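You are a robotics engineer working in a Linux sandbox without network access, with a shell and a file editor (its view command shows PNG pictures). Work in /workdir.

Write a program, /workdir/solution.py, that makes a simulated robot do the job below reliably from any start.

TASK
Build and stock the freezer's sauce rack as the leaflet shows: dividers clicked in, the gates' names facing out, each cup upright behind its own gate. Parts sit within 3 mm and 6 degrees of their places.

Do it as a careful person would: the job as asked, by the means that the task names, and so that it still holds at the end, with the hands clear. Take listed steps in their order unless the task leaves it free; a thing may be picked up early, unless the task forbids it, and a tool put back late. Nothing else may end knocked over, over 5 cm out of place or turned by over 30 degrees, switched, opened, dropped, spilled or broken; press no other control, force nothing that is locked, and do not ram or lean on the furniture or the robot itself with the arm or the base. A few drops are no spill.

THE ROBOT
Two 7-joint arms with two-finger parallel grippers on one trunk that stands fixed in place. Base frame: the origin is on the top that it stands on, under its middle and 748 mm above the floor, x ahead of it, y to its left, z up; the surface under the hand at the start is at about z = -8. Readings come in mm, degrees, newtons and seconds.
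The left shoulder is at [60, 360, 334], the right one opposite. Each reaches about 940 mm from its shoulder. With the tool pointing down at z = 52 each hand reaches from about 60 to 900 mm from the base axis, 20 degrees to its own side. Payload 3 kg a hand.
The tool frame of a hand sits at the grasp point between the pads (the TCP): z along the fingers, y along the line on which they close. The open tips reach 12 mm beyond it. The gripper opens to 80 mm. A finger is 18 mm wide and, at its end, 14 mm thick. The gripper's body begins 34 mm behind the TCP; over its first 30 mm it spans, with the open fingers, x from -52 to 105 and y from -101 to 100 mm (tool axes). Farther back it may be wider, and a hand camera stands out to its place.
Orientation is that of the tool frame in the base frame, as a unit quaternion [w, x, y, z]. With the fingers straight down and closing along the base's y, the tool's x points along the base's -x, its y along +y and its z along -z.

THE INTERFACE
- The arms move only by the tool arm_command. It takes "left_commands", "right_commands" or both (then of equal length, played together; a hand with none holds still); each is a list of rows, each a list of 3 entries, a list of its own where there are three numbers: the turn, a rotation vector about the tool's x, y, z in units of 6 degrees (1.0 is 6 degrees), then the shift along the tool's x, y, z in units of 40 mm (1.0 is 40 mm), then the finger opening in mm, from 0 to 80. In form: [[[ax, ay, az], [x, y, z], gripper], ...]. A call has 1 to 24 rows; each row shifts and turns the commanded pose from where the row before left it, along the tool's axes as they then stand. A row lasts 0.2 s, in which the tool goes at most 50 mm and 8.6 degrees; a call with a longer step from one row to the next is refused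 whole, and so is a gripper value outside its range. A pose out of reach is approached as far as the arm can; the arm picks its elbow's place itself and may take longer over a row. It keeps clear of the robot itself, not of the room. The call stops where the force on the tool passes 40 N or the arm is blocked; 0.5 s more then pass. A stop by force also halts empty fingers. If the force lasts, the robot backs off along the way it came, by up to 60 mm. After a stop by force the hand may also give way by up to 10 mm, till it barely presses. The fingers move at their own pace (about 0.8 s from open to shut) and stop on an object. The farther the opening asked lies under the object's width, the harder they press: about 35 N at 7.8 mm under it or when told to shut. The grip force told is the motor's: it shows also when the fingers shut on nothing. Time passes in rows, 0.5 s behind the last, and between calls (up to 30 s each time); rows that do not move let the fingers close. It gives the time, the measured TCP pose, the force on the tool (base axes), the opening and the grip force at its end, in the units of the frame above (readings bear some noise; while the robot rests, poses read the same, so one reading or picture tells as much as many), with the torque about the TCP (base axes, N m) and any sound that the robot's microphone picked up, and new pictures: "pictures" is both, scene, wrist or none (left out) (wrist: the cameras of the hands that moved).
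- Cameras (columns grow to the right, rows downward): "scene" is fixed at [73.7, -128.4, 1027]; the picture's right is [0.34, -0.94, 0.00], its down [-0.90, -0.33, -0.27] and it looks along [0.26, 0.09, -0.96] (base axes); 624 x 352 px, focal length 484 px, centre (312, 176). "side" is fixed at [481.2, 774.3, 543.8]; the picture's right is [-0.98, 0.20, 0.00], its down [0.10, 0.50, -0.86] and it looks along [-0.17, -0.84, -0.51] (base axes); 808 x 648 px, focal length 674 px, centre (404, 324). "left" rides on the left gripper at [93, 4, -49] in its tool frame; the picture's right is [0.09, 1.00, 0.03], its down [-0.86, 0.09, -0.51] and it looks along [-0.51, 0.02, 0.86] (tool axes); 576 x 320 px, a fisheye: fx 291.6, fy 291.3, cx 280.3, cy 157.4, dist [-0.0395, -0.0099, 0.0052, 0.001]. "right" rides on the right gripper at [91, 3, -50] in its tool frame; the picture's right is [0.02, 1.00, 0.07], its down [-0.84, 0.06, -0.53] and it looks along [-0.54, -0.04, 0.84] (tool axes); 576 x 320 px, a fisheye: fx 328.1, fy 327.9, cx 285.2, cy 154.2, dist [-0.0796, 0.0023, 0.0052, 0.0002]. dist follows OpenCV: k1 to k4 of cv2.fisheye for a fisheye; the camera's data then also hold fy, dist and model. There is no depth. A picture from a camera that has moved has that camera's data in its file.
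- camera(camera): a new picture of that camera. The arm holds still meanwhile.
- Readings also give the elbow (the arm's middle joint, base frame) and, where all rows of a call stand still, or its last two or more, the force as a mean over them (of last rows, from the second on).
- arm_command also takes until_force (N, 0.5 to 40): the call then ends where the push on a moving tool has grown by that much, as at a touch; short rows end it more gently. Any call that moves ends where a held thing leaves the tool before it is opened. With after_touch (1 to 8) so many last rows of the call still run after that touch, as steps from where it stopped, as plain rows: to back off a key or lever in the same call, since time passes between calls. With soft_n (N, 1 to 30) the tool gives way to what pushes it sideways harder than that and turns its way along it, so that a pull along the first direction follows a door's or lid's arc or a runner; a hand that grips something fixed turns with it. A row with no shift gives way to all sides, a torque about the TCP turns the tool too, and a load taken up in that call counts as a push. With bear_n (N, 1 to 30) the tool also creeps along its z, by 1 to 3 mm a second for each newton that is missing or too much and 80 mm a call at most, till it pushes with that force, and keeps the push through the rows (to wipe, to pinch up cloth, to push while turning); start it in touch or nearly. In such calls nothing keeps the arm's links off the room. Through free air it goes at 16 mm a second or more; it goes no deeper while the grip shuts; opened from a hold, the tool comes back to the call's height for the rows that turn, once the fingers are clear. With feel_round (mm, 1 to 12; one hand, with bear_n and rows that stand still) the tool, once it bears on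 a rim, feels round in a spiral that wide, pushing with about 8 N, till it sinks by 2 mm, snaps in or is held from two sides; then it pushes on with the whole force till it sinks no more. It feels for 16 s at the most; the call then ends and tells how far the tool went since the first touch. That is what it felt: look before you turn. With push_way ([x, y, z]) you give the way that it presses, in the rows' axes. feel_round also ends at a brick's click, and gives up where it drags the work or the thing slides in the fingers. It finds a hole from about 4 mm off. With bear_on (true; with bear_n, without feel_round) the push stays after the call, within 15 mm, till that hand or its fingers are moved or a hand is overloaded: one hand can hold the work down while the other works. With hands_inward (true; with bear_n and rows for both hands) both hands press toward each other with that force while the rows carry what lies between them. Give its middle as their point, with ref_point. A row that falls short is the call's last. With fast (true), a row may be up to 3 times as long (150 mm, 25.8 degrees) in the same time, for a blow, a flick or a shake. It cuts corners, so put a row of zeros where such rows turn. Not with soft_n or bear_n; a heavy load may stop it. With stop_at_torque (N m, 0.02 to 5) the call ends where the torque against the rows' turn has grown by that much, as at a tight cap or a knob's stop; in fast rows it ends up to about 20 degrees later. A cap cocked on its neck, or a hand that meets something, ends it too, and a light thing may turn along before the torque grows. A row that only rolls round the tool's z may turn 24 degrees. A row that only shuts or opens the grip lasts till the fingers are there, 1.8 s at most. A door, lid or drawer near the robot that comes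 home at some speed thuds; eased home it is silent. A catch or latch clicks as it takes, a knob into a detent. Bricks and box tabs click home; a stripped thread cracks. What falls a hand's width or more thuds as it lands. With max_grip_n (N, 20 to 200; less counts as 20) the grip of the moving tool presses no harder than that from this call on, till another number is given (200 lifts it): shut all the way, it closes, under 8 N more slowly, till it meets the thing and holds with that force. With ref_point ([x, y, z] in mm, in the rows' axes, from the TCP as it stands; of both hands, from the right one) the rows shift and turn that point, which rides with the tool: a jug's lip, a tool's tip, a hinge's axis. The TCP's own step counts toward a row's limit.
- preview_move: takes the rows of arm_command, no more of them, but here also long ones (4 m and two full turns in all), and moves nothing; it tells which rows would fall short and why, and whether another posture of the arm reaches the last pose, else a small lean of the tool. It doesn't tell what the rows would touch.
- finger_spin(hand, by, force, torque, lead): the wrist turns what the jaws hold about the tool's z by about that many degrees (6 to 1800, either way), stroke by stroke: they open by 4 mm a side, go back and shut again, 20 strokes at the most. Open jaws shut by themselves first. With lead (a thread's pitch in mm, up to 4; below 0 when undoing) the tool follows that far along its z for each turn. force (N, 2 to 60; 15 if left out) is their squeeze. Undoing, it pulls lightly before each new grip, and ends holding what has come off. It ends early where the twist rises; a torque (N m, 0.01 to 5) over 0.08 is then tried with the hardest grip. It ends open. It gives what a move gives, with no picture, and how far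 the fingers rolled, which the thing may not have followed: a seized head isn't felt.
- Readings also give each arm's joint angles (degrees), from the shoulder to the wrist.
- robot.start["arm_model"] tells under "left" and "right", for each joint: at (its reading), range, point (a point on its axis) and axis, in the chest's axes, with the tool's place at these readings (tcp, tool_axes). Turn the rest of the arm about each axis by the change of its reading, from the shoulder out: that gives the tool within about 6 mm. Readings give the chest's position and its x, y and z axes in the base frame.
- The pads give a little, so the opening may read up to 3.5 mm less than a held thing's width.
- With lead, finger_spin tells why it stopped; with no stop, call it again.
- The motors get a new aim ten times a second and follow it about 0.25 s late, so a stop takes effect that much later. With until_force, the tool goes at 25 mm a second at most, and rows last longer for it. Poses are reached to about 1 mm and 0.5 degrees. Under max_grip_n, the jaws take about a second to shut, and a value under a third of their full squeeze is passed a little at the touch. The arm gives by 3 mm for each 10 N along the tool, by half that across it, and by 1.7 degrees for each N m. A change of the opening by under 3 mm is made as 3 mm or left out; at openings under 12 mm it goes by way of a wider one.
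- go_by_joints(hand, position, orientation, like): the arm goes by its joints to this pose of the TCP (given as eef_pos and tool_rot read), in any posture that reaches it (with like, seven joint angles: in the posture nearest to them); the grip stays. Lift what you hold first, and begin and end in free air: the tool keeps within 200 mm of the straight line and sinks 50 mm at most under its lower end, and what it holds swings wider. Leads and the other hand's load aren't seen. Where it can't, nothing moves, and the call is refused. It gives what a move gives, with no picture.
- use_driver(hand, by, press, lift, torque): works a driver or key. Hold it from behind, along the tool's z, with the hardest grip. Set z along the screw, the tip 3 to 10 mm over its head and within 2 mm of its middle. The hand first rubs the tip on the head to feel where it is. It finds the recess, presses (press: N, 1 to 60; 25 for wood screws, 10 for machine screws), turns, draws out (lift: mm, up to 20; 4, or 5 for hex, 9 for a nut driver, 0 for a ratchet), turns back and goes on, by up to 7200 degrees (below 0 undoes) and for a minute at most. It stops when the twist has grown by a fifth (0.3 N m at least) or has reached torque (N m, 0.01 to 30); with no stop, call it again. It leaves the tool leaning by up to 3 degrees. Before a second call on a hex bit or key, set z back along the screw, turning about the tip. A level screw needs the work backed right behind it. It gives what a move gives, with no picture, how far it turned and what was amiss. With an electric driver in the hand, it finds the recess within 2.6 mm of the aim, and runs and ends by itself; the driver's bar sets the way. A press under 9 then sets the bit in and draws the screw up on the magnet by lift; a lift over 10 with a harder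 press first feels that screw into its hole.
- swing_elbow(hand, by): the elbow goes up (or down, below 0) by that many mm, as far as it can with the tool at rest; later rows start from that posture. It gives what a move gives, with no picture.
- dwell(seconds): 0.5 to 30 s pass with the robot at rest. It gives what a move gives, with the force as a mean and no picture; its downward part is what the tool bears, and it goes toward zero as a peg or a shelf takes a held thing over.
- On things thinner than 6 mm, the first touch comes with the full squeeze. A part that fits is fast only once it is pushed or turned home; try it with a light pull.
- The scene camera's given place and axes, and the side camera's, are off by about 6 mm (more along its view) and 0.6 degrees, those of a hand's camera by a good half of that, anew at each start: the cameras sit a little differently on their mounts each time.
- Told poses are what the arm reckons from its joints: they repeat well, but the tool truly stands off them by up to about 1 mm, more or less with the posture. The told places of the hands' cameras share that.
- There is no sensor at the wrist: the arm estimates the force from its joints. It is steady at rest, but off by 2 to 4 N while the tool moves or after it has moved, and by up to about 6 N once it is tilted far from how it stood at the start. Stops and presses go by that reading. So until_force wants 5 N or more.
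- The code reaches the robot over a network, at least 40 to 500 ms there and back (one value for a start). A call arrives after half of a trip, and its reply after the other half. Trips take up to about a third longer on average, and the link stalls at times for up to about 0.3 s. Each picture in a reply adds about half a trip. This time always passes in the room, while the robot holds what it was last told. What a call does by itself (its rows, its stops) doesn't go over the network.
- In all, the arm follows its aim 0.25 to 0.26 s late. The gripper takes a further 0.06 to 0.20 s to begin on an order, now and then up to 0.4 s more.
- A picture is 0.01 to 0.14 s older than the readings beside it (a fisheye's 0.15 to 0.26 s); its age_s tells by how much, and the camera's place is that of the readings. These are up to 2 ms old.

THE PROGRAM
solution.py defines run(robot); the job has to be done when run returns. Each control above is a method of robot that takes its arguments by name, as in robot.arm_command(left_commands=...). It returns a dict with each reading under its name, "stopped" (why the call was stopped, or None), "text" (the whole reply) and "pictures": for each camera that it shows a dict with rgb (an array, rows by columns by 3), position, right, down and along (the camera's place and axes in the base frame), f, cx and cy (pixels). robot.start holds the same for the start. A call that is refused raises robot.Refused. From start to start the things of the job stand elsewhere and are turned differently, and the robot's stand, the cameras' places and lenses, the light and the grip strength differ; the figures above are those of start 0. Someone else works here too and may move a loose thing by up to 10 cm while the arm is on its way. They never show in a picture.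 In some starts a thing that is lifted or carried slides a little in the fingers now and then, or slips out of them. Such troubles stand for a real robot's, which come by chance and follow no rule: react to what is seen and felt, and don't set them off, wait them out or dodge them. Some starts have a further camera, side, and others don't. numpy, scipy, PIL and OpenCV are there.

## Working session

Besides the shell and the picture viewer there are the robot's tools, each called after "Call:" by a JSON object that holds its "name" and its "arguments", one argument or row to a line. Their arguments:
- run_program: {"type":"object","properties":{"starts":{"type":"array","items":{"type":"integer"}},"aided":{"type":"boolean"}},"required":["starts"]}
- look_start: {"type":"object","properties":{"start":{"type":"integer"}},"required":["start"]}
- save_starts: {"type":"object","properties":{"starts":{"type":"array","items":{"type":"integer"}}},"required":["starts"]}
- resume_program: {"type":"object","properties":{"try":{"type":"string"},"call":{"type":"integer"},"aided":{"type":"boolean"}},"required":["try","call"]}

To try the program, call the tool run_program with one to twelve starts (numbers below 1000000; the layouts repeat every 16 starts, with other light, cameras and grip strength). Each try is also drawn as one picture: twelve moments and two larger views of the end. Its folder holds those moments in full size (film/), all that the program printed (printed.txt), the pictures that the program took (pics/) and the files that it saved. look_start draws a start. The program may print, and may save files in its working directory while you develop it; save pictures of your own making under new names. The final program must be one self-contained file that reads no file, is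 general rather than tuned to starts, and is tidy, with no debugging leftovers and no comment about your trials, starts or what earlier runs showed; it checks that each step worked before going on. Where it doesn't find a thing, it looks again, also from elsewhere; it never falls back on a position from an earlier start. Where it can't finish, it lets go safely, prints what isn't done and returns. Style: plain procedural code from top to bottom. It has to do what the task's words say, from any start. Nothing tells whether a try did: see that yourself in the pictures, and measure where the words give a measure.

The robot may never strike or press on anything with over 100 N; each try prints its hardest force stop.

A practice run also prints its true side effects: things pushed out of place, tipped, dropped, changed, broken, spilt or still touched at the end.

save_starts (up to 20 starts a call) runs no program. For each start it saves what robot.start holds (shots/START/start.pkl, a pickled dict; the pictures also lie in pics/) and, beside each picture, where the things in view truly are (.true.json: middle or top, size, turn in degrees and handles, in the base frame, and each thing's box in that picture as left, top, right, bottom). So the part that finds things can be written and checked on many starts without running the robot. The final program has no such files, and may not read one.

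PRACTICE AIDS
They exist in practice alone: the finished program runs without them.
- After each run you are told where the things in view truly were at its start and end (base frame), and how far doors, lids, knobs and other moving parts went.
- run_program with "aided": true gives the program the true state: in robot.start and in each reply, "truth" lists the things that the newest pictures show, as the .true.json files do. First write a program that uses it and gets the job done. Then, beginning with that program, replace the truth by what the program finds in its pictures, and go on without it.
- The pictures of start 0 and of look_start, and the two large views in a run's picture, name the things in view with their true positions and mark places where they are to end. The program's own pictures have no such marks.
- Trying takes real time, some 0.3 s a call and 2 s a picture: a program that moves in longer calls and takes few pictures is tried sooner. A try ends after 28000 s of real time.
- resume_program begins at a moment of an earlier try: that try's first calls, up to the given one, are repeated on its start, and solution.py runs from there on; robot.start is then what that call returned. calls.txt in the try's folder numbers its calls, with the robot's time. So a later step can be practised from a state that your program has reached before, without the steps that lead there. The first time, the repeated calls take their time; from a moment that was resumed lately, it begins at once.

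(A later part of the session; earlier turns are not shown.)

```bash
cd /workdir && ls && wc -l src/*.py && ls runs | tail -20
```

```text
b.sh
ba0.py
cups.py
drop.sh
ds.py
e1.py
e2.py
e3.py
ed.py
ev.py
fa.py
geo.py
inhand.py
kin.py
last.sh
lay.py
lg.sh
lib0.py
lib1.py
lib2.py
mkexp.py
mont.py
moved.py
pics
runs
shots
show.py
sol.py
solution.py
src
src_v1
src_v2
src_v3
start0
t1.py
t10.py
t11.py
t12.py
t13.py
t14.py
t15.py
t16.py
t17.py
t18.py
t19.py
t2.py
t3.py
t4.py
t5.py
t6.py
t7.py
t8.py
t9.py
v
   32 src/aided_find.py
   59 src/dev.py
  172 src/p0_head.py
   68 src/p1_cam.py
  294 src/p2_arm.py
  122 src/p3_plate.py
   70 src/p3b_leaflet.py
  356 src/p4_find.py
  235 src/p5_grips.py
  315 src/p6_job.py
   10 src/setup.py
 1733 total
013_start14
013_start15
013_start4
013_start5
013_start7
014_start0
015_start16
015_start17
015_start18
015_start22
015_start25
015_start27
016_start19
016_start20
016_start21
016_start23
016_start24
016_start26
016_start28
016_start29
```

```bash
cd /workdir && cat src/p0_head.py src/p1_cam.py src/p2_arm.py
```

```text
"""Builds and stocks the sauce rack: dividers, gates, back stops, then cups.

Lengths are in mm, angles in degrees. The rack's measures below are nominal; the true ones are these
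times the scale that is measured on the plate's slots.
"""
from collections import Counter
from contextlib import suppress
from itertools import product

import cv2
import numpy as np
from scipy.optimize import least_squares, minimize
from scipy.spatial import cKDTree
from scipy.spatial.transform import Rotation

HANDS = ("left", "right")
SIDE = {"left": 1, "right": -1}
OTHER = {"left": "right", "right": "left"}
UP = np.array([0.0, 0.0, 1.0])

# The plate's frame: origin in the middle gate's slot, u toward the back, v to the left.
LANE = 63.0
CROSS_SLOTS_U = (0.0, 61.0, 116.4, 171.8)
DIVIDER_SLOTS_U = (26.7, 160.3)
CUPS_U = (30.5, 85.9, 141.3)
SLOTS = np.array([[u, v * LANE, 0] for u in CROSS_SLOTS_U for v in (1, 0, -1)]
                 + [[u, v * LANE, 0] for u in DIVIDER_SLOTS_U for v in (1.5, 0.5, -0.5, -1.5)])
SLOT_YAWS = np.array([90] * 12 + [0] * 8)

# The boards: the plate, and the holders in which the dividers and the short parts come.
PLATE_THICKNESS = 13.3
PLATE_SIZE, LONG_HOLDER_SIZE, SHORT_HOLDER_SIZE = (212, 212), (192, 162), (220, 96)

# Length and height (without the tab) of the flat parts.
PANEL = {"divider": (200.5, 30.5), "gate": (51.5, 31.3), "stop": (51.5, 45.7)}
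WALL, FOOT, TAB, TAB_LENGTH, BEVEL = 3.9, 9.5, 9.5, 28.0, 9.0
TAB_PLACE = {"divider": 66.8, "gate": 0.0, "stop": 0.0}
SAUCES = ("red", "yellow", "green")
DIVIDER_PITCH = 44.0
CUP_RADIUS, CUP_HEIGHT, LID_HEIGHT, LABEL_RADIUS = 26.7, 40.0, 6.0, 21.2
FAMILY = {"gate": "short", "stop": "short", "divider": "long", "cup": "round"}
SYMMETRY = {"gate": (0,), "stop": (0, 180), "divider": (0, 180), "cup": range(0, 360, 15)}

# The arm: links in their own frames, the joint ranges that are used, and the signs of the mirrored readings.
UPPER_ARM, FOREARM, WRIST = np.array([[82.5, 0, 316], [-82.5, 0, 384], [-88, 0, 207]])
JOINT_MIN = np.array([-164, -99, -164, 6, -112, -33, -209])
JOINT_MAX = np.array([164, 99, 164, 174, 112, 179, 119])
REST = np.array([-8.0, -28, 0, 140, 0, 68, -8])
JOINT_SIGN = {"left": np.array([-1, 1, -1, 1, -1, 1, -1]), "right": np.ones(7)}
FINGER_TIP, FINGER_WIDTH, LEAST_OPENING = 12.0, 18.0, 12.0

# How far below a part's top the fingers reach, and how much wider than the part they open to take it over.
PANEL_DEPTH, CUP_DEPTH, PASSING_ROOM = 23.0, 7.5, 18.0

state = {}


class Unfinished(Exception):
    """A step that could not be done."""


class Lost(Exception):
    """The part isn't in or under the hand that is named."""


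# ---------------------------------------------------------------- geometry

def turn(axis, degrees):
    """Rotation matrices about axis 0, 1 or 2."""
    angle = np.radians(degrees)
    i, j = (axis + 1) % 3, (axis + 2) % 3
    matrix = np.zeros(np.shape(angle) + (3, 3))
    matrix[..., axis, axis] = 1
    matrix[..., i, i] = matrix[..., j, j] = np.cos(angle)
    matrix[..., j, i] = np.sin(angle)
    matrix[..., i, j] = -np.sin(angle)
    return matrix


def norm(vectors):
    return np.linalg.norm(vectors, axis=-1)


def wrap(degrees, period=360):
    return (degrees + period / 2) % period - period / 2


def heading(yaw):
    return turn(2, yaw)[..., 0]


def yaw_of(vector):
    return np.degrees(np.arctan2(vector[1], vector[0]))


def tool_down(yaw, lean=0.0):
    """The tool with its fingers down, leaning toward the heading along which its camera looks."""
    return turn(2, yaw) @ turn(1, 180.0 - lean)


def upright(yaw):
    """The axes of a part that stands along a heading."""
    return turn(2, yaw) @ turn(0, 90)


def stands(axes):
    return axes[..., 2, 1] > 0.975


def on_plate(u, v, height=0.0):
    return state["origin"] + state["scale"] * turn(2, state["yaw"]) @ [u, v, height]


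def table_z():
    return state["origin"][2] - state["scale"] * PLATE_THICKNESS


# ---------------------------------------------------------------- parts, seats and boards
#
# A part is a dict with kind, colour, position and axes; y points to its top. A cup's origin is the middle of its
# lid. A flat part's is the middle of its foot, with x along it and z out of the face that bears the name.
# A board is the middle of its top, its yaw and its size.

def name_of(part):
    return f"{part['colour']} {part['kind']}"


def pose_of(part):
    return part["position"], part["axes"]


def tub_radius(depth):
    return 25.0 - 0.1 * depth


def over_tab(kind, x):
    return np.abs(np.abs(x) - TAB_PLACE[kind]) < TAB_LENGTH / 2


def body_points(part):
    """Points that cover a part."""
    if part["kind"] == "cup":
        profile = [(radius, -depth, 0) for depth in (0, CUP_HEIGHT) for radius in (6, 14, 21)]
        profile += [(CUP_RADIUS if depth <= LID_HEIGHT else tub_radius(depth), -depth, 0) for depth in (0, 6, 15, 27)]
        points = (profile @ turn(1, np.arange(0, 360, 15))).reshape(-1, 3)
    else:
        length, height = PANEL[part["kind"]]
        x, y, z = np.meshgrid(np.linspace(-length / 2, length / 2, round(length / 5)),
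                              np.r_[-TAB, np.linspace(0, height, 6)], (-WALL / 2, WALL / 2))
        points = np.stack([x, y, z], -1)[(y >= 0) | over_tab(part["kind"], x)]
    return part["position"] + state["scale"] * points @ part["axes"].T


def seat_pose(seat):
    return (on_plate(seat["u"], seat["v"], CUP_HEIGHT * (seat["kind"] == "cup")),
            upright(state["yaw"] - 90 * (seat["kind"] != "divider")))


def loose_parts():
    return [part for part in state["parts"] if not any(seat["part"] is part for seat in state["seats"])]


def on_board(points, board):
    middle, yaw, size = board
    return (np.abs((points - middle) @ turn(2, yaw))[..., :2] < state["scale"] * np.array(size) / 2).all(-1)


def board_points():
    """Points that cover the boards, a little under their tops."""
    unit = level_grid(np.zeros(3), 0.5, 0.5, 0.05).reshape(-1, 3)
    return np.vstack([middle - 4 * UP + state["scale"] * (unit * (*size, 0)) @ turn(2, yaw).T
                      for middle, yaw, size in state["boards"]])
# ---------------------------------------------------------------- cameras

def lens_gain(view, angle):
    return np.polyval([*view["dist"][::-1], 1], angle ** 2)


def project(view, points):
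    """Pixels of points that are given in the base frame."""
    local = (points - view["position"]) @ view["axes"].T
    radius = np.hypot(local[..., 0], local[..., 1]) + 1e-9
    angle = np.minimum(np.arctan2(radius, local[..., 2]), 1.5)
    spread = (angle * lens_gain(view, angle) if view.get("model") == "fisheye" else np.tan(angle)) / radius
    return [view["cx"], view["cy"]] + local[..., :2] * spread[..., None] * [view["f"], view.get("fy", view["f"])]


def unproject(view, pixels, z):
    """The points at height z that these pixels show."""
    flat = (pixels - [view["cx"], view["cy"]]) / [view["f"], view.get("fy", view["f"])]
    radius = norm(flat)[..., None] + 1e-9
    angle = np.arctan(radius)
    if view.get("model") == "fisheye":
        for _ in range(15):
            angle = radius / lens_gain(view, angle)
    rays = np.concatenate([flat / radius * np.sin(angle), np.cos(angle)], -1) @ view["axes"]
    return view["position"] + rays * (z - view["position"][2]) / rays[..., 2:]


def in_picture(view, pixels, distance=0):
    """Which pixels lie in the picture, with nothing known in the way up to that distance."""
    return cv2.remap(view["clear"], pixels.astype(np.float32), None, cv2.INTER_NEAREST) > distance


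def colours_at(view, points):
    """The picture's colours at a two-dimensional array of points."""
    pixels = project(view, points).astype(np.float32)
    return cv2.remap(view["rgb"], pixels, None, cv2.INTER_LINEAR, borderMode=cv2.BORDER_REPLICATE)


def level_grid(middle, half_x, half_y, step):
    x, y = np.meshgrid(np.arange(-half_x, half_x + step / 2, step),
                       np.arange(-half_y, half_y + step / 2, step), indexing="ij")
    return middle + np.stack([x, y, np.zeros_like(x)], -1)


def remount(view, error):
    """The view with its camera shifted (error[:3]) and turned (error[3:]) in its own axes."""
    axes = Rotation.from_rotvec(error[3:], degrees=True).as_matrix().T @ view["axes"]
    return dict(view, position=view["position"] + error[:3] @ view["axes"], axes=axes)


def as_view(hand, picture):
    view = remount(dict(picture, camera=hand, rgb=picture["rgb"].astype(np.float32),
                        position=np.array(picture["position"], float),
                        axes=np.array([picture["right"], picture["down"], picture["along"]], float),
                        clear=np.full(picture["rgb"].shape[:2], 1e4, np.float32), tints={}), state["mount"][hand])
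    position, axes = measured_pose(hand)
    for side in (1, -1):
        for out, ahead in ((7, 3), (16, -14)):
            finger = project(view, position + axes @ [0, side * (opening(hand) / 2 + out), ahead])
            cv2.circle(view["clear"], finger.astype(int).tolist(), 45, 0, -1)
    return view


def take_view(robot, hand):
    robot.dwell(seconds=0.5)
    return as_view(hand, robot.camera(camera=hand)["pictures"][hand])


# ---------------------------------------------------------------- the arms' model

def link_frames(hand, joints):
    """Origin and axes of shoulder, upper arm, elbow, wrist and tool."""
    q = np.moveaxis(joints * JOINT_SIGN[hand], -1, 0)
    shoulder = state["shoulder"][hand]
    first = turn(2, q[0])
    upper = first @ turn(1, q[1]) @ turn(2, q[2])
    elbow = shoulder + upper @ UPPER_ARM
    lower = upper @ turn(1, q[3])
    wrist = elbow + lower @ FOREARM
    rolled = lower @ turn(2, q[4])
    bent = rolled @ turn(1, q[5])
    return [(shoulder, first), (shoulder, upper), (elbow, lower), (wrist, rolled),
            (wrist + bent @ WRIST, bent @ turn(2, q[6]))]


def postures(hand, position, axes):
    """All joint angles that give a tool pose, in small steps of the last joint."""
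    last = np.arange(JOINT_MIN[6], JOINT_MAX[6], 2.0) * JOINT_SIGN[hand][6]
    q7 = np.tile(last, 2)
    bent = axes @ turn(2, -q7)
    span = position - bent @ WRIST - state["shoulder"][hand]
    a, b = norm(UPPER_ARM), norm(FOREARM)
    offset = np.arctan2(UPPER_ARM[0], UPPER_ARM[2]) - np.arctan2(FOREARM[0], FOREARM[2])
    with np.errstate(invalid="ignore"):
        q4 = np.degrees(np.arccos((norm(span) ** 2 - a * a - b * b) / (2 * a * b)) + offset)
        before = turn(1, -q4) @ UPPER_ARM + FOREARM
        after = np.einsum("nij,ni->nj", bent, span)
        q5 = np.degrees(np.arcsin(-after[:, 1] / before[:, 0]))
        q5[len(last):] = wrap(180 - q5[len(last):])
        q6 = wrap(np.degrees(np.arctan2(before[:, 0] * np.cos(np.radians(q5)), before[:, 2])
                             - np.arctan2(after[:, 0], after[:, 2])))
        upper = bent @ turn(1, -q6) @ turn(2, -q5) @ turn(1, -q4)
        found = []
        for sign in (1, -1):
            first_three = np.degrees([np.arctan2(sign * upper[:, 1, 2], sign * upper[:, 0, 2]),
                                      sign * np.arccos(upper[:, 2, 2]),
                                      np.arctan2(sign * upper[:, 2, 1], -sign * upper[:, 2, 0])])
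            found.append(np.column_stack([*first_three, q4, q5, q6, q7]) * JOINT_SIGN[hand])
    joints = np.vstack(found)
    return joints[joint_margins(joints).min(1) > 2.5]


def joint_margins(joints):
    return np.minimum(joints - JOINT_MIN, JOINT_MAX - joints)


def awkwardness(joints):
    """Grows near the joints' ends and as the elbow or forearm rolls out of the arm's plane."""
    tight = np.maximum(0, 1 - joint_margins(joints) / [40, 40, 40, 12, 15, 18, 30])
    return 20 * (tight ** 2).sum(-1) + (joints / 90) ** 2 @ [2, 8, 5, 0, 4, 0, 0]


# Spheres (link, centre, radius) that cover the right arm; the outer ones are those of wrist and hand.
SPHERES = ([(0, (0, y, 0), 66) for y in (-55, 55)] + [(1, (0, 0, z), 60) for z in (130, 220)]
           + [(2, (0, y, 0), 66) for y in (-45, 45)]
           + [(3, centre, 58) for centre in ((0, 0, -290), (0, 20, -200), (0, 65, -100), (0, 70, 0), (0, 0, 0))]
           + [(4, (0, 0, z), 50) for z in (-235, -180, -130)] + [(4, (42, y, -130), 32) for y in (-42, 42)]
           + [(4, (0, y, -62), 36) for y in (-72, -36, 0, 36, 72)] + [(4, (-30, 0, -70), 28)]
           + [(4, (93, 0, -58), 24), (4, (0, -35, -8), 20), (4, (0, 35, -8), 20)])
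RADII = np.array([radius for _, _, radius in SPHERES])
OUTER = np.array([link == 4 or link == 3 and centre[2] == 0 for link, centre, _ in SPHERES])


def sphere_centres(hand, joints):
    frames = link_frames(hand, joints)
    mirror = np.array([1, -SIDE[hand], 1])
    return np.stack([frames[link][0] + frames[link][1] @ (mirror * centre) for link, centre, _ in SPHERES], -2)


def gap_to_post(points, top, radius):
    offset = points - top
    offset[..., 2] = np.maximum(offset[..., 2], 0)
    return norm(offset) - radius


def clearance(hand, joints, travelling=True):
    """How far postures stay from the room, the leaflet and the robot; travelling, also from the work."""
    centres, radii, outer = sphere_centres(hand, joints), RADII, OUTER
    if travelling and is_holding(hand):
        position, axes = link_frames(hand, joints)[4]
        load = position[:, None] + state["held"]["corners"] @ np.swapaxes(axes, 1, 2)
        centres = np.concatenate([centres, load], 1)
        radii = np.r_[RADII, np.zeros(load.shape[1])]
        outer = np.r_[OUTER, np.ones(load.shape[1], bool)]
    other = sphere_centres(OTHER[hand], waiting_posture(OTHER[hand]))
    gaps = [gap_to_leaflet(centres) - 5 * travelling, 680 - np.abs(centres[..., 1]), centres[..., 0] + 140,
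            gap_to_post(centres, [15, 0, 80], 65), gap_to_post(centres, [-30, 0, 900], 40),
            gap_to_post(centres, state["shoulder"][OTHER[hand]], 80),
            (norm(centres[:, :, None] - other) - RADII).min(-1) - 31]
    if travelling:
        gaps.append(centres[..., 2] - state["clutter_z"])
    gap = (np.minimum.reduce(gaps) - radii).min(-1)
    own = np.minimum(gap_to_post(centres[:, outer], state["shoulder"][hand], 70),
                     (norm(centres[:, outer, None] - centres[:, None, :4]) - RADII[:4]).min(-1) - 10)
    return np.minimum(gap, (own - radii[outer]).min(-1))


def gap_to_leaflet(points):
    """The distance to the leaflet or to the wall behind it."""
    foot, yaw, slope, width = state["leaflet"]
    x, y, z = np.moveaxis((points - foot) @ turn(2, yaw), -1, 0)
    before = np.maximum(z * np.cos(slope) - x * np.sin(slope), z - 0.72 * width * np.sin(slope))
    return np.minimum(np.hypot(np.maximum(before, 0), np.maximum(np.abs(y) - width / 2, 0)), 220 - x)


def free_legs(hand, starts, ends, least):
    """Which straight joint moves keep that much clearance."""
    starts, ends = np.broadcast_arrays(np.atleast_2d(starts), np.atleast_2d(ends))
    free = np.ones(len(starts), bool)
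    for part in (1, 0.5, 0.25, 0.75, *np.arange(0.03, 1, 0.06)):
        if free.any():
            free[free] = clearance(hand, starts[free] + part * (ends - starts)[free]) >= least
    return free


def joint_route(hand, start, goal):
    """Postures to pass on the way to the goal, the goal included; None where no way is found."""
    least = min(0, clearance(hand, np.array([start, goal])).min() - 2)
    if free_legs(hand, start, goal, least)[0]:
        return [goal]
    random = np.random.default_rng(0)
    for spread in (10, 20, 40):
        vias = start + random.uniform(0, 1, (500, 1)) * (goal - start) + random.normal(0, spread, (500, 7))
        vias = np.clip(vias, JOINT_MIN + 4, JOINT_MAX - 4)
        vias = vias[link_frames(hand, vias)[4][1][:, 2, 2] < -0.75]
        vias = vias[np.argsort(norm(vias - start) + norm(vias - goal))]
        first, last = free_legs(hand, start, vias, least), free_legs(hand, goal, vias, least)
        if (first & last).any():
            return [vias[first & last][0], goal]
        for via in vias[first][:30]:
            onward = vias[last][free_legs(hand, via, vias[last], least)]
            if len(onward):
                return [via, onward[0], goal]
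    return None


def ranked_ways(options):
    """Options (cost, hand, high pose, low pose or None) with the arm's cost and a posture added, best first."""
    ways = []
    for extra, hand, high, low in options:
        joints, costs = usable_postures(hand, high, True)
        if low is not None and len(joints):
            below, below_costs = usable_postures(hand, low, False)
            change = joints[:, None] - below
            change[..., 0] += 0.9 * change[..., 2]
            change[..., 2] *= 0.3
            costs = costs + (below_costs + (norm(change) / 30) ** 4).min(1, initial=np.inf)
        costs = costs + norm(joints - joint_angles(hand)) / 100
        for branch in (joints[:, 4] < -70, np.abs(joints[:, 4]) <= 70, joints[:, 4] > 70):
            if branch.any() and costs[branch].min() < 150:
                ways.append((extra + costs[branch].min(), hand, high, low, joints[branch][costs[branch].argmin()]))
    return sorted(ways, key=lambda way: way[0])


def usable_postures(hand, pose, travelling):
    joints = postures(hand, *pose)
    gaps = clearance(hand, joints, travelling)
    costs = awkwardness(joints) + 0.4 * np.maximum(0, 25 - gaps)
    return joints[gaps > 0], costs[gaps > 0]


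# ---------------------------------------------------------------- moving

def joint_angles(hand):
    return np.array(state["reading"][hand + "_joint angles"], float)


def measured_pose(hand):
    w, x, y, z = state["reading"][hand + "_tool_rot"]
    return np.array(state["reading"][hand + "_eef_pos"], float), Rotation.from_quat([x, y, z, w]).as_matrix()


def opening(hand):
    return state["reading"][hand + "_opening"]


def is_holding(hand):
    return bool(state["held"]) and state["held"]["hand"] == hand


def as_wide(measured, width):
    return abs(measured - width) < min(6, 0.7 * width)


def note_reply(hand, reply, aim):
    """Keeps a move's readings, and makes sure that a held part is still there. Tells whether the move went through."""
    state["reading"] = reply
    state["heard"] += str(reply.get("heard", ""))
    through = not reply["stopped"] and "out of reach" not in reply["text"]
    state["aim"][hand] = aim if through else measured_pose(hand)
    for holder in filter(is_holding, HANDS):
        if not as_wide(opening(holder), state["held"]["width"]) or "left the tool" in reply["text"]:
            state["held"] = None
            raise Lost(holder)
    return through


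def rows_between(start, goal, grip, step):
    shift = goal[0] - start[0]
    spin = Rotation.from_matrix(start[1].T @ goal[1]).as_rotvec(degrees=True)
    count = int(max(1, np.ceil(norm(shift) / step), np.ceil(norm(spin) / 6)))
    rows = []
    for index in range(count):
        axes = start[1] @ Rotation.from_rotvec(spin * index / count, degrees=True).as_matrix()
        rows.append([(spin / count / 6).tolist(), (shift @ axes / count / 40).tolist(), float(grip)])
    return rows


def move(robot, hand, position=None, axes=None, grip=None, step=20, **options):
    """Moves the tool in a straight line, step mm a row. Tells whether it went without a stop."""
    start = state["aim"][hand]
    goal = (start[0] if position is None else position, start[1] if axes is None else axes)
    if grip is not None:
        state["grip"][hand] = grip
    rows = rows_between(start, goal, state["grip"][hand], step)
    return all(note_reply(hand, robot.arm_command(**{hand + "_commands": rows[first:first + 24]}, **options), goal)
               for first in range(0, len(rows), 24))


def go_to_posture(robot, hand, joints):
    position, axes = link_frames(hand, joints)[4]
    x, y, z, w = Rotation.from_matrix(axes).as_quat().tolist()
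    reply = robot.go_by_joints(hand=hand, position=position.tolist(), orientation=[w, x, y, z], like=joints.tolist())
    return note_reply(hand, reply, (position, axes))


def travel(robot, hand, goal):
    """Brings the arm to a posture, in pieces along which the tool goes nearly straight."""
    here = joint_angles(hand)
    route = joint_route(hand, here, goal)
    if route is None:
        return False
    while route:
        track = link_frames(hand, np.linspace(here, route[0], 9))[4][0]
        bulge = norm(track - np.linspace(track[0], track[-1], 9)).max()
        if bulge < 120 and track[:, 2].min() > track[[0, -1], 2].min() - 30:
            try:
                if not go_to_posture(robot, hand, route[0]):
                    return False
                here = route.pop(0)
                continue
            except robot.Refused:
                if norm(route[0] - here) < 15:
                    return False
        route.insert(0, (here + route[0]) / 2)
    return True


def approach(robot, ways, grip=None):
    """Goes to the high pose of the first way whose low pose the arm can go on to; gives its hand and poses."""
    tried = []
    for _, hand, high, low, joints in ways:
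        if tried.count(hand) == 5:
            continue
        tried.append(hand)
        park(robot, OTHER[hand])
        if grip not in (None, state["grip"][hand]):
            move(robot, hand, grip=grip)
        if not travel(robot, hand, joints):
            continue
        if low is None or "short" not in robot.preview_move(
                **{hand + "_commands": rows_between(high, low, state["grip"][hand], 20)})["text"]:
            return hand, high, low
    return None


def waiting_posture(hand):
    """Where an arm stays while the other one moves: at rest, unless it holds a part out to it."""
    return state["held"].get("offer", REST) if is_holding(hand) else REST


def park(robot, hand):
    if np.abs(joint_angles(hand) - waiting_posture(hand)).max() > 5 and not travel(robot, hand, waiting_posture(hand)):
        raise Unfinished(f"the {hand} arm can't get out of the way")


def view_pose(hand, target, distance, yaw, slant):
    """The tool pose from which the hand's camera sees a target along a heading, slant degrees off the vertical."""
    place, along = state["camera_on_tool"][hand]
    axes = tool_down(yaw, slant - np.degrees(np.arctan2(-along[0], along[2])))
    return target - axes @ (place + distance * along), axes


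def look(robot, hands, target, distance, yaw, slant):
    """A list with a view of the target along about this heading; an empty one where no hand gets there."""
    options = [(back / 8 + steeper + abs(aside) / 2, hand,
                view_pose(hand, target, distance + back, yaw + aside, slant - steeper), None)
               for hand in hands for aside in (0, -25, 25) for back in (0, 50, 100) for steeper in (0, 8)]
    chosen = approach(robot, ranked_ways(options), None if state["held"] else 80)
    return [take_view(robot, chosen[0])] if chosen else []
```

```bash
cd /workdir && cat src/p3_plate.py src/p3b_leaflet.py
```

```text
# ---------------------------------------------------------------- the plate and the cameras' mounts

def dark_bars(view, grid, step):
    """Middle, yaw and length of each slot-like dark mark that the view shows on a level grid."""
    grey = colours_at(view, grid).mean(-1)
    ground = cv2.medianBlur(grey.astype(np.uint8), int(8 / step) * 2 + 1)
    dark = (grey < 0.6 * ground) & in_picture(view, project(view, grid))
    count, labels, stats, _ = cv2.connectedComponentsWithStats(dark.astype(np.uint8))
    bars = []
    for label in range(1, count):
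        left, top, columns, rows, area = stats[label]
        if 40 < area * step ** 2 < 220:
            box = np.s_[top:top + rows, left:left + columns]
            points = grid[box][labels[box] == label]
            spreads, directions = np.linalg.eigh(np.cov(points[:, :2].T))
            width, length = np.sqrt(12 * np.abs(spreads))
            if 22 < length < 36 and width < 7:
                bars.append([*points.mean(0), yaw_of(directions[:, 1]), length])
    return np.array(bars).reshape(-1, 5)


def match_slots(bars, slots, yaw, within):
    """Index pairs of slots and of the bars that lie on them."""
    gaps = norm(slots[:, None, :2] - bars[:, :2])
    fits = (gaps < within) & (np.abs(wrap(SLOT_YAWS[:, None] + yaw - bars[:, 3], 180)) < 12)
    return np.nonzero(fits)


def spot_plate(view):
    """Origin, yaw and scale of the slot pattern in a view, or None."""
    bars = dark_bars(view, level_grid(np.array([350.0, 0, 8]), 300, 500, 1), 1)
    model, seen = SLOTS[:, :2] @ [1, 1j], bars[:, :2] @ [1, 1j]
    most, best = 14, None
    for bar in bars:
        for slot, flip in np.ndindex(len(SLOTS), 2):
            yaw, scale = bar[3] - SLOT_YAWS[slot] + 180 * flip, 1.0
            origin = bar[:3] - turn(2, yaw) @ SLOTS[slot]
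            for within in (12, 6, 3):
                slots, marks = match_slots(bars, origin + scale * SLOTS @ turn(2, yaw).T, yaw, within)
                if len(slots) < 5:
                    break
                factor, shift = np.polyfit(model[slots], seen[marks], 1)
                origin, yaw, scale = np.array([shift.real, shift.imag, bar[2]]), np.angle(factor, True), abs(factor)
            if len(slots) > most:
                most, best = len(slots), (origin, yaw, scale)
    return best


def find_plate(robot):
    for x, y in ((330, 40), (330, -40), (330, 250), (330, -250), (450, 40), (230, -40)):
        for view in look(robot, HANDS, np.array([x, y, 0.0]), 420, 0, 10):
            found = spot_plate(view)
            if found:
                state["origin"], state["yaw"], state["scale"] = found
                return
    raise Unfinished("the plate wasn't found")


def slot_sightings(view):
    """The slots that a view shows whole, and their pixels."""
    bars = dark_bars(view, level_grid(on_plate(90, 0), 150, 150, 0.4), 0.4)
    if len(bars):
        bars = bars[np.abs(bars[:, 4] - np.median(bars[:, 4])) < 1.5]
    slots, marks = match_slots(bars, np.array([on_plate(*slot) for slot in SLOTS]), state["yaw"], 22)
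    return slots, project(view, bars[marks, :3])


def fit_plate_and_mounts(views):
    """Adjusts the plate's pose and scale and the cameras' mounts till all views agree on the slots."""
    sightings = [(view, *slot_sightings(view)) for view in views]
    sightings = [sighting for sighting in sightings if len(sighting[1]) >= 8]
    if min(sum(view["camera"] == hand for view, _, _ in sightings) for hand in HANDS) < 4:
        return False

    def misfit(values):
        slots = values[:3] + values[4] * SLOTS @ turn(2, values[3]).T
        errors = values[5:].reshape(-1, 6)
        parts = [errors[:2] / [4, 4, 6, 0.4, 0.4, 0.4], errors[2:] / [0.3, 0.3, 0.3, 0.06, 0.06, 0.06]]
        for (view, seen, pixels), sway in zip(sightings, errors[2:]):
            mounted = remount(view, errors[HANDS.index(view["camera"])] + sway)
            parts.append((project(mounted, slots[seen]) - pixels) / 0.25)
        return np.concatenate([part.ravel() for part in parts])

    guess = np.r_[state["origin"], state["yaw"], state["scale"], np.zeros(12 + 6 * len(sightings))]
    guess = least_squares(misfit, guess, x_scale="jac").x
    fit = least_squares(misfit, guess, x_scale="jac", loss="soft_l1", f_scale=2)
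    if np.median(np.abs(fit.fun)) > 1.5:
        return False
    state["origin"], state["yaw"], state["scale"] = fit.x[:3], fit.x[3], fit.x[4]
    state["mount"].update(left=fit.x[5:11], right=fit.x[11:17])
    return True


def calibrate(robot):
    views = []
    for aside in (0, 20):
        for hand in HANDS:
            middle = on_plate(90, 0)
            outward = yaw_of(middle - state["shoulder"][hand])
            for distance, yaw, slant in ((400, -45, 10), (220, -50, 30), (230, 0, 45), (200, 40, 0),
                                         (220, 130, 30), (330, 130, 10)):
                views += look(robot, [hand], middle, distance, outward - SIDE[hand] * (yaw + aside), slant)
        if fit_plate_and_mounts(views):
            state["clutter_z"] = on_plate(0, 0, PANEL["stop"][1])[2] + 8
            return
    raise Unfinished("the plate's slots couldn't be measured")


def follow_plate(robot, hands):
    """Looks whether the plate has shifted, and takes its new pose if so."""
    for view in look(robot, hands, on_plate(90, 0), 300, state["yaw"], 0):
        slots, pixels = slot_sightings(view)
        if len(slots) >= 4:
            model, seen = SLOTS[slots, :2] @ [1, 1j], unproject(view, pixels, state["origin"][2])[:, :2] @ [1, 1j]
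            yaw = np.angle(np.vdot(model - model.mean(), seen))
            origins = seen - state["scale"] * np.exp(1j * yaw) * model
            moved = np.abs(seen - np.array([on_plate(*SLOTS[slot]) for slot in slots]) @ [1, 1j, 0])
            dbg("follow", len(slots), origins.std(), moved.mean(), origins.mean(), np.degrees(yaw), state["origin"], state["yaw"])
            if origins.std() < 0.7 and moved.mean() > 0.8:
                state["origin"][:2], state["yaw"] = (origins.mean().real, origins.mean().imag), np.degrees(yaw)
                for seat in filter(lambda seat: seat["part"], state["seats"]):
                    seat["part"]["position"], seat["part"]["axes"] = seat_pose(seat)
# ---------------------------------------------------------------- the leaflet

def board_grid(distance, yaw, tilt, step):
    """Points on a leaning plane: rows go up it, columns from left to right."""
    up, right = np.meshgrid(np.arange(0, 140, step), np.arange(-400, 400, step), indexing="ij")
    slope = np.radians(tilt)
    return np.stack([distance + up * np.cos(slope), -right, up * np.sin(slope)], -1) @ turn(2, yaw).T


def board_mismatch(plane, views, step):
    """Is lowest where the views show the same print on the plane."""
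    grid = board_grid(*plane, step)
    prints = []
    for view in views:
        grey = np.log(colours_at(view, grid).mean(-1) + 20)
        detail = cv2.GaussianBlur(grey, None, 0.8) - cv2.GaussianBlur(grey, None, 3)
        prints.append(detail.ravel() / norm(detail.ravel()))
    return -np.mean(np.corrcoef(prints)[np.triu_indices(len(views), 1)])


def spot_leaflet(views):
    """The leaflet's plane and the columns of its left and right edges on that plane; or None."""
    planes = [(distance, yaw, 60) for distance in range(420, 640, 8) for yaw in np.arange(-30, 30.1, 2.5)]
    plane = min(planes, key=lambda plane: board_mismatch(plane, views, 5))
    fit = minimize(board_mismatch, plane, (views, 2), method="Nelder-Mead",
                   options={"initial_simplex": plane + np.vstack([np.zeros(3), np.diag([4, 1, 2])]), "xatol": 0.1})
    if fit.fun > -0.25:
        return None
    blues = np.array([np.log(colours_at(view, board_grid(*fit.x, 1))[..., 2] + 20) for view in views])
    steps = np.median(blues[..., 6:] - blues[..., :-6], axis=1).mean(0)
    left, right = np.indices((len(steps), len(steps)))
    edges = np.maximum(steps[left], 0) * np.maximum(-steps[right], 0) * (np.abs(right - left - 425) < 55)
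    left, right = np.unravel_index(edges.argmax(), edges.shape)
    return fit.x, left + 3, right + 3


def read_lanes(picture):
    """Sauce and number of cups of each lane, from the discs in the leaflet's plan; or None."""
    balanced = (picture / np.percentile(picture, 75, axis=(0, 1))).astype(np.float32)
    hue, saturation, _ = np.moveaxis(cv2.cvtColor(balanced, cv2.COLOR_RGB2HSV), -1, 0)
    lanes = []
    for sauce, (least, most) in zip(SAUCES, ((-35, 28), (28, 72), (72, 170))):
        coloured = (saturation > 0.3) & (wrap(hue) > least) & (wrap(hue) < most)
        depth = cv2.distanceTransform(cv2.medianBlur(coloured.astype(np.uint8), 3), cv2.DIST_L2, 5)
        discs = cv2.connectedComponentsWithStats((depth > max(6, 0.75 * depth.max())).astype(np.uint8))[3][1:]
        if not len(discs) or np.ptp(discs[:, 0]) > 6:
            return None
        lanes.append((discs[0, 0], sauce, 1 + round(np.ptp(discs[:, 1]) / 27)))
    return [lane[1:] for lane in sorted(lanes)] if max(lane[2] for lane in lanes) <= len(CUPS_U) else None


def read_leaflet(robot):
    """Finds the leaflet, and reads the lanes from it till two views agree."""
    for aside in (0, 120, -120):
        views = []
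        for hand, y, yaw in (("left", 140, -5), ("left", 20, -10), ("right", -110, 10)):
            views += look(robot, [hand], np.array([520.0, y + aside, 60]), 430, yaw, 22)
        found = len(views) > 1 and spot_leaflet(views)
        if not found:
            continue
        (distance, yaw, tilt), left, right = found
        state["leaflet"] = (turn(2, yaw) @ [distance, 400 - (left + right) / 2, 0], yaw, np.radians(tilt), right - left)
        plan = board_grid(distance, yaw, tilt, 1)[:, right - (right - left) // 3:right]
        readings = []
        for turned, far in ((0, 280), (20, 280), (-20, 260), (0, 220)):
            for view in look(robot, ["right"], plan.mean((0, 1)), far, yaw + turned, 32):
                lanes = read_lanes(colours_at(view, plan))
                if lanes and lanes in readings:
                    return lanes
                readings.append(lanes)
    raise Unfinished("the leaflet couldn't be read")
```

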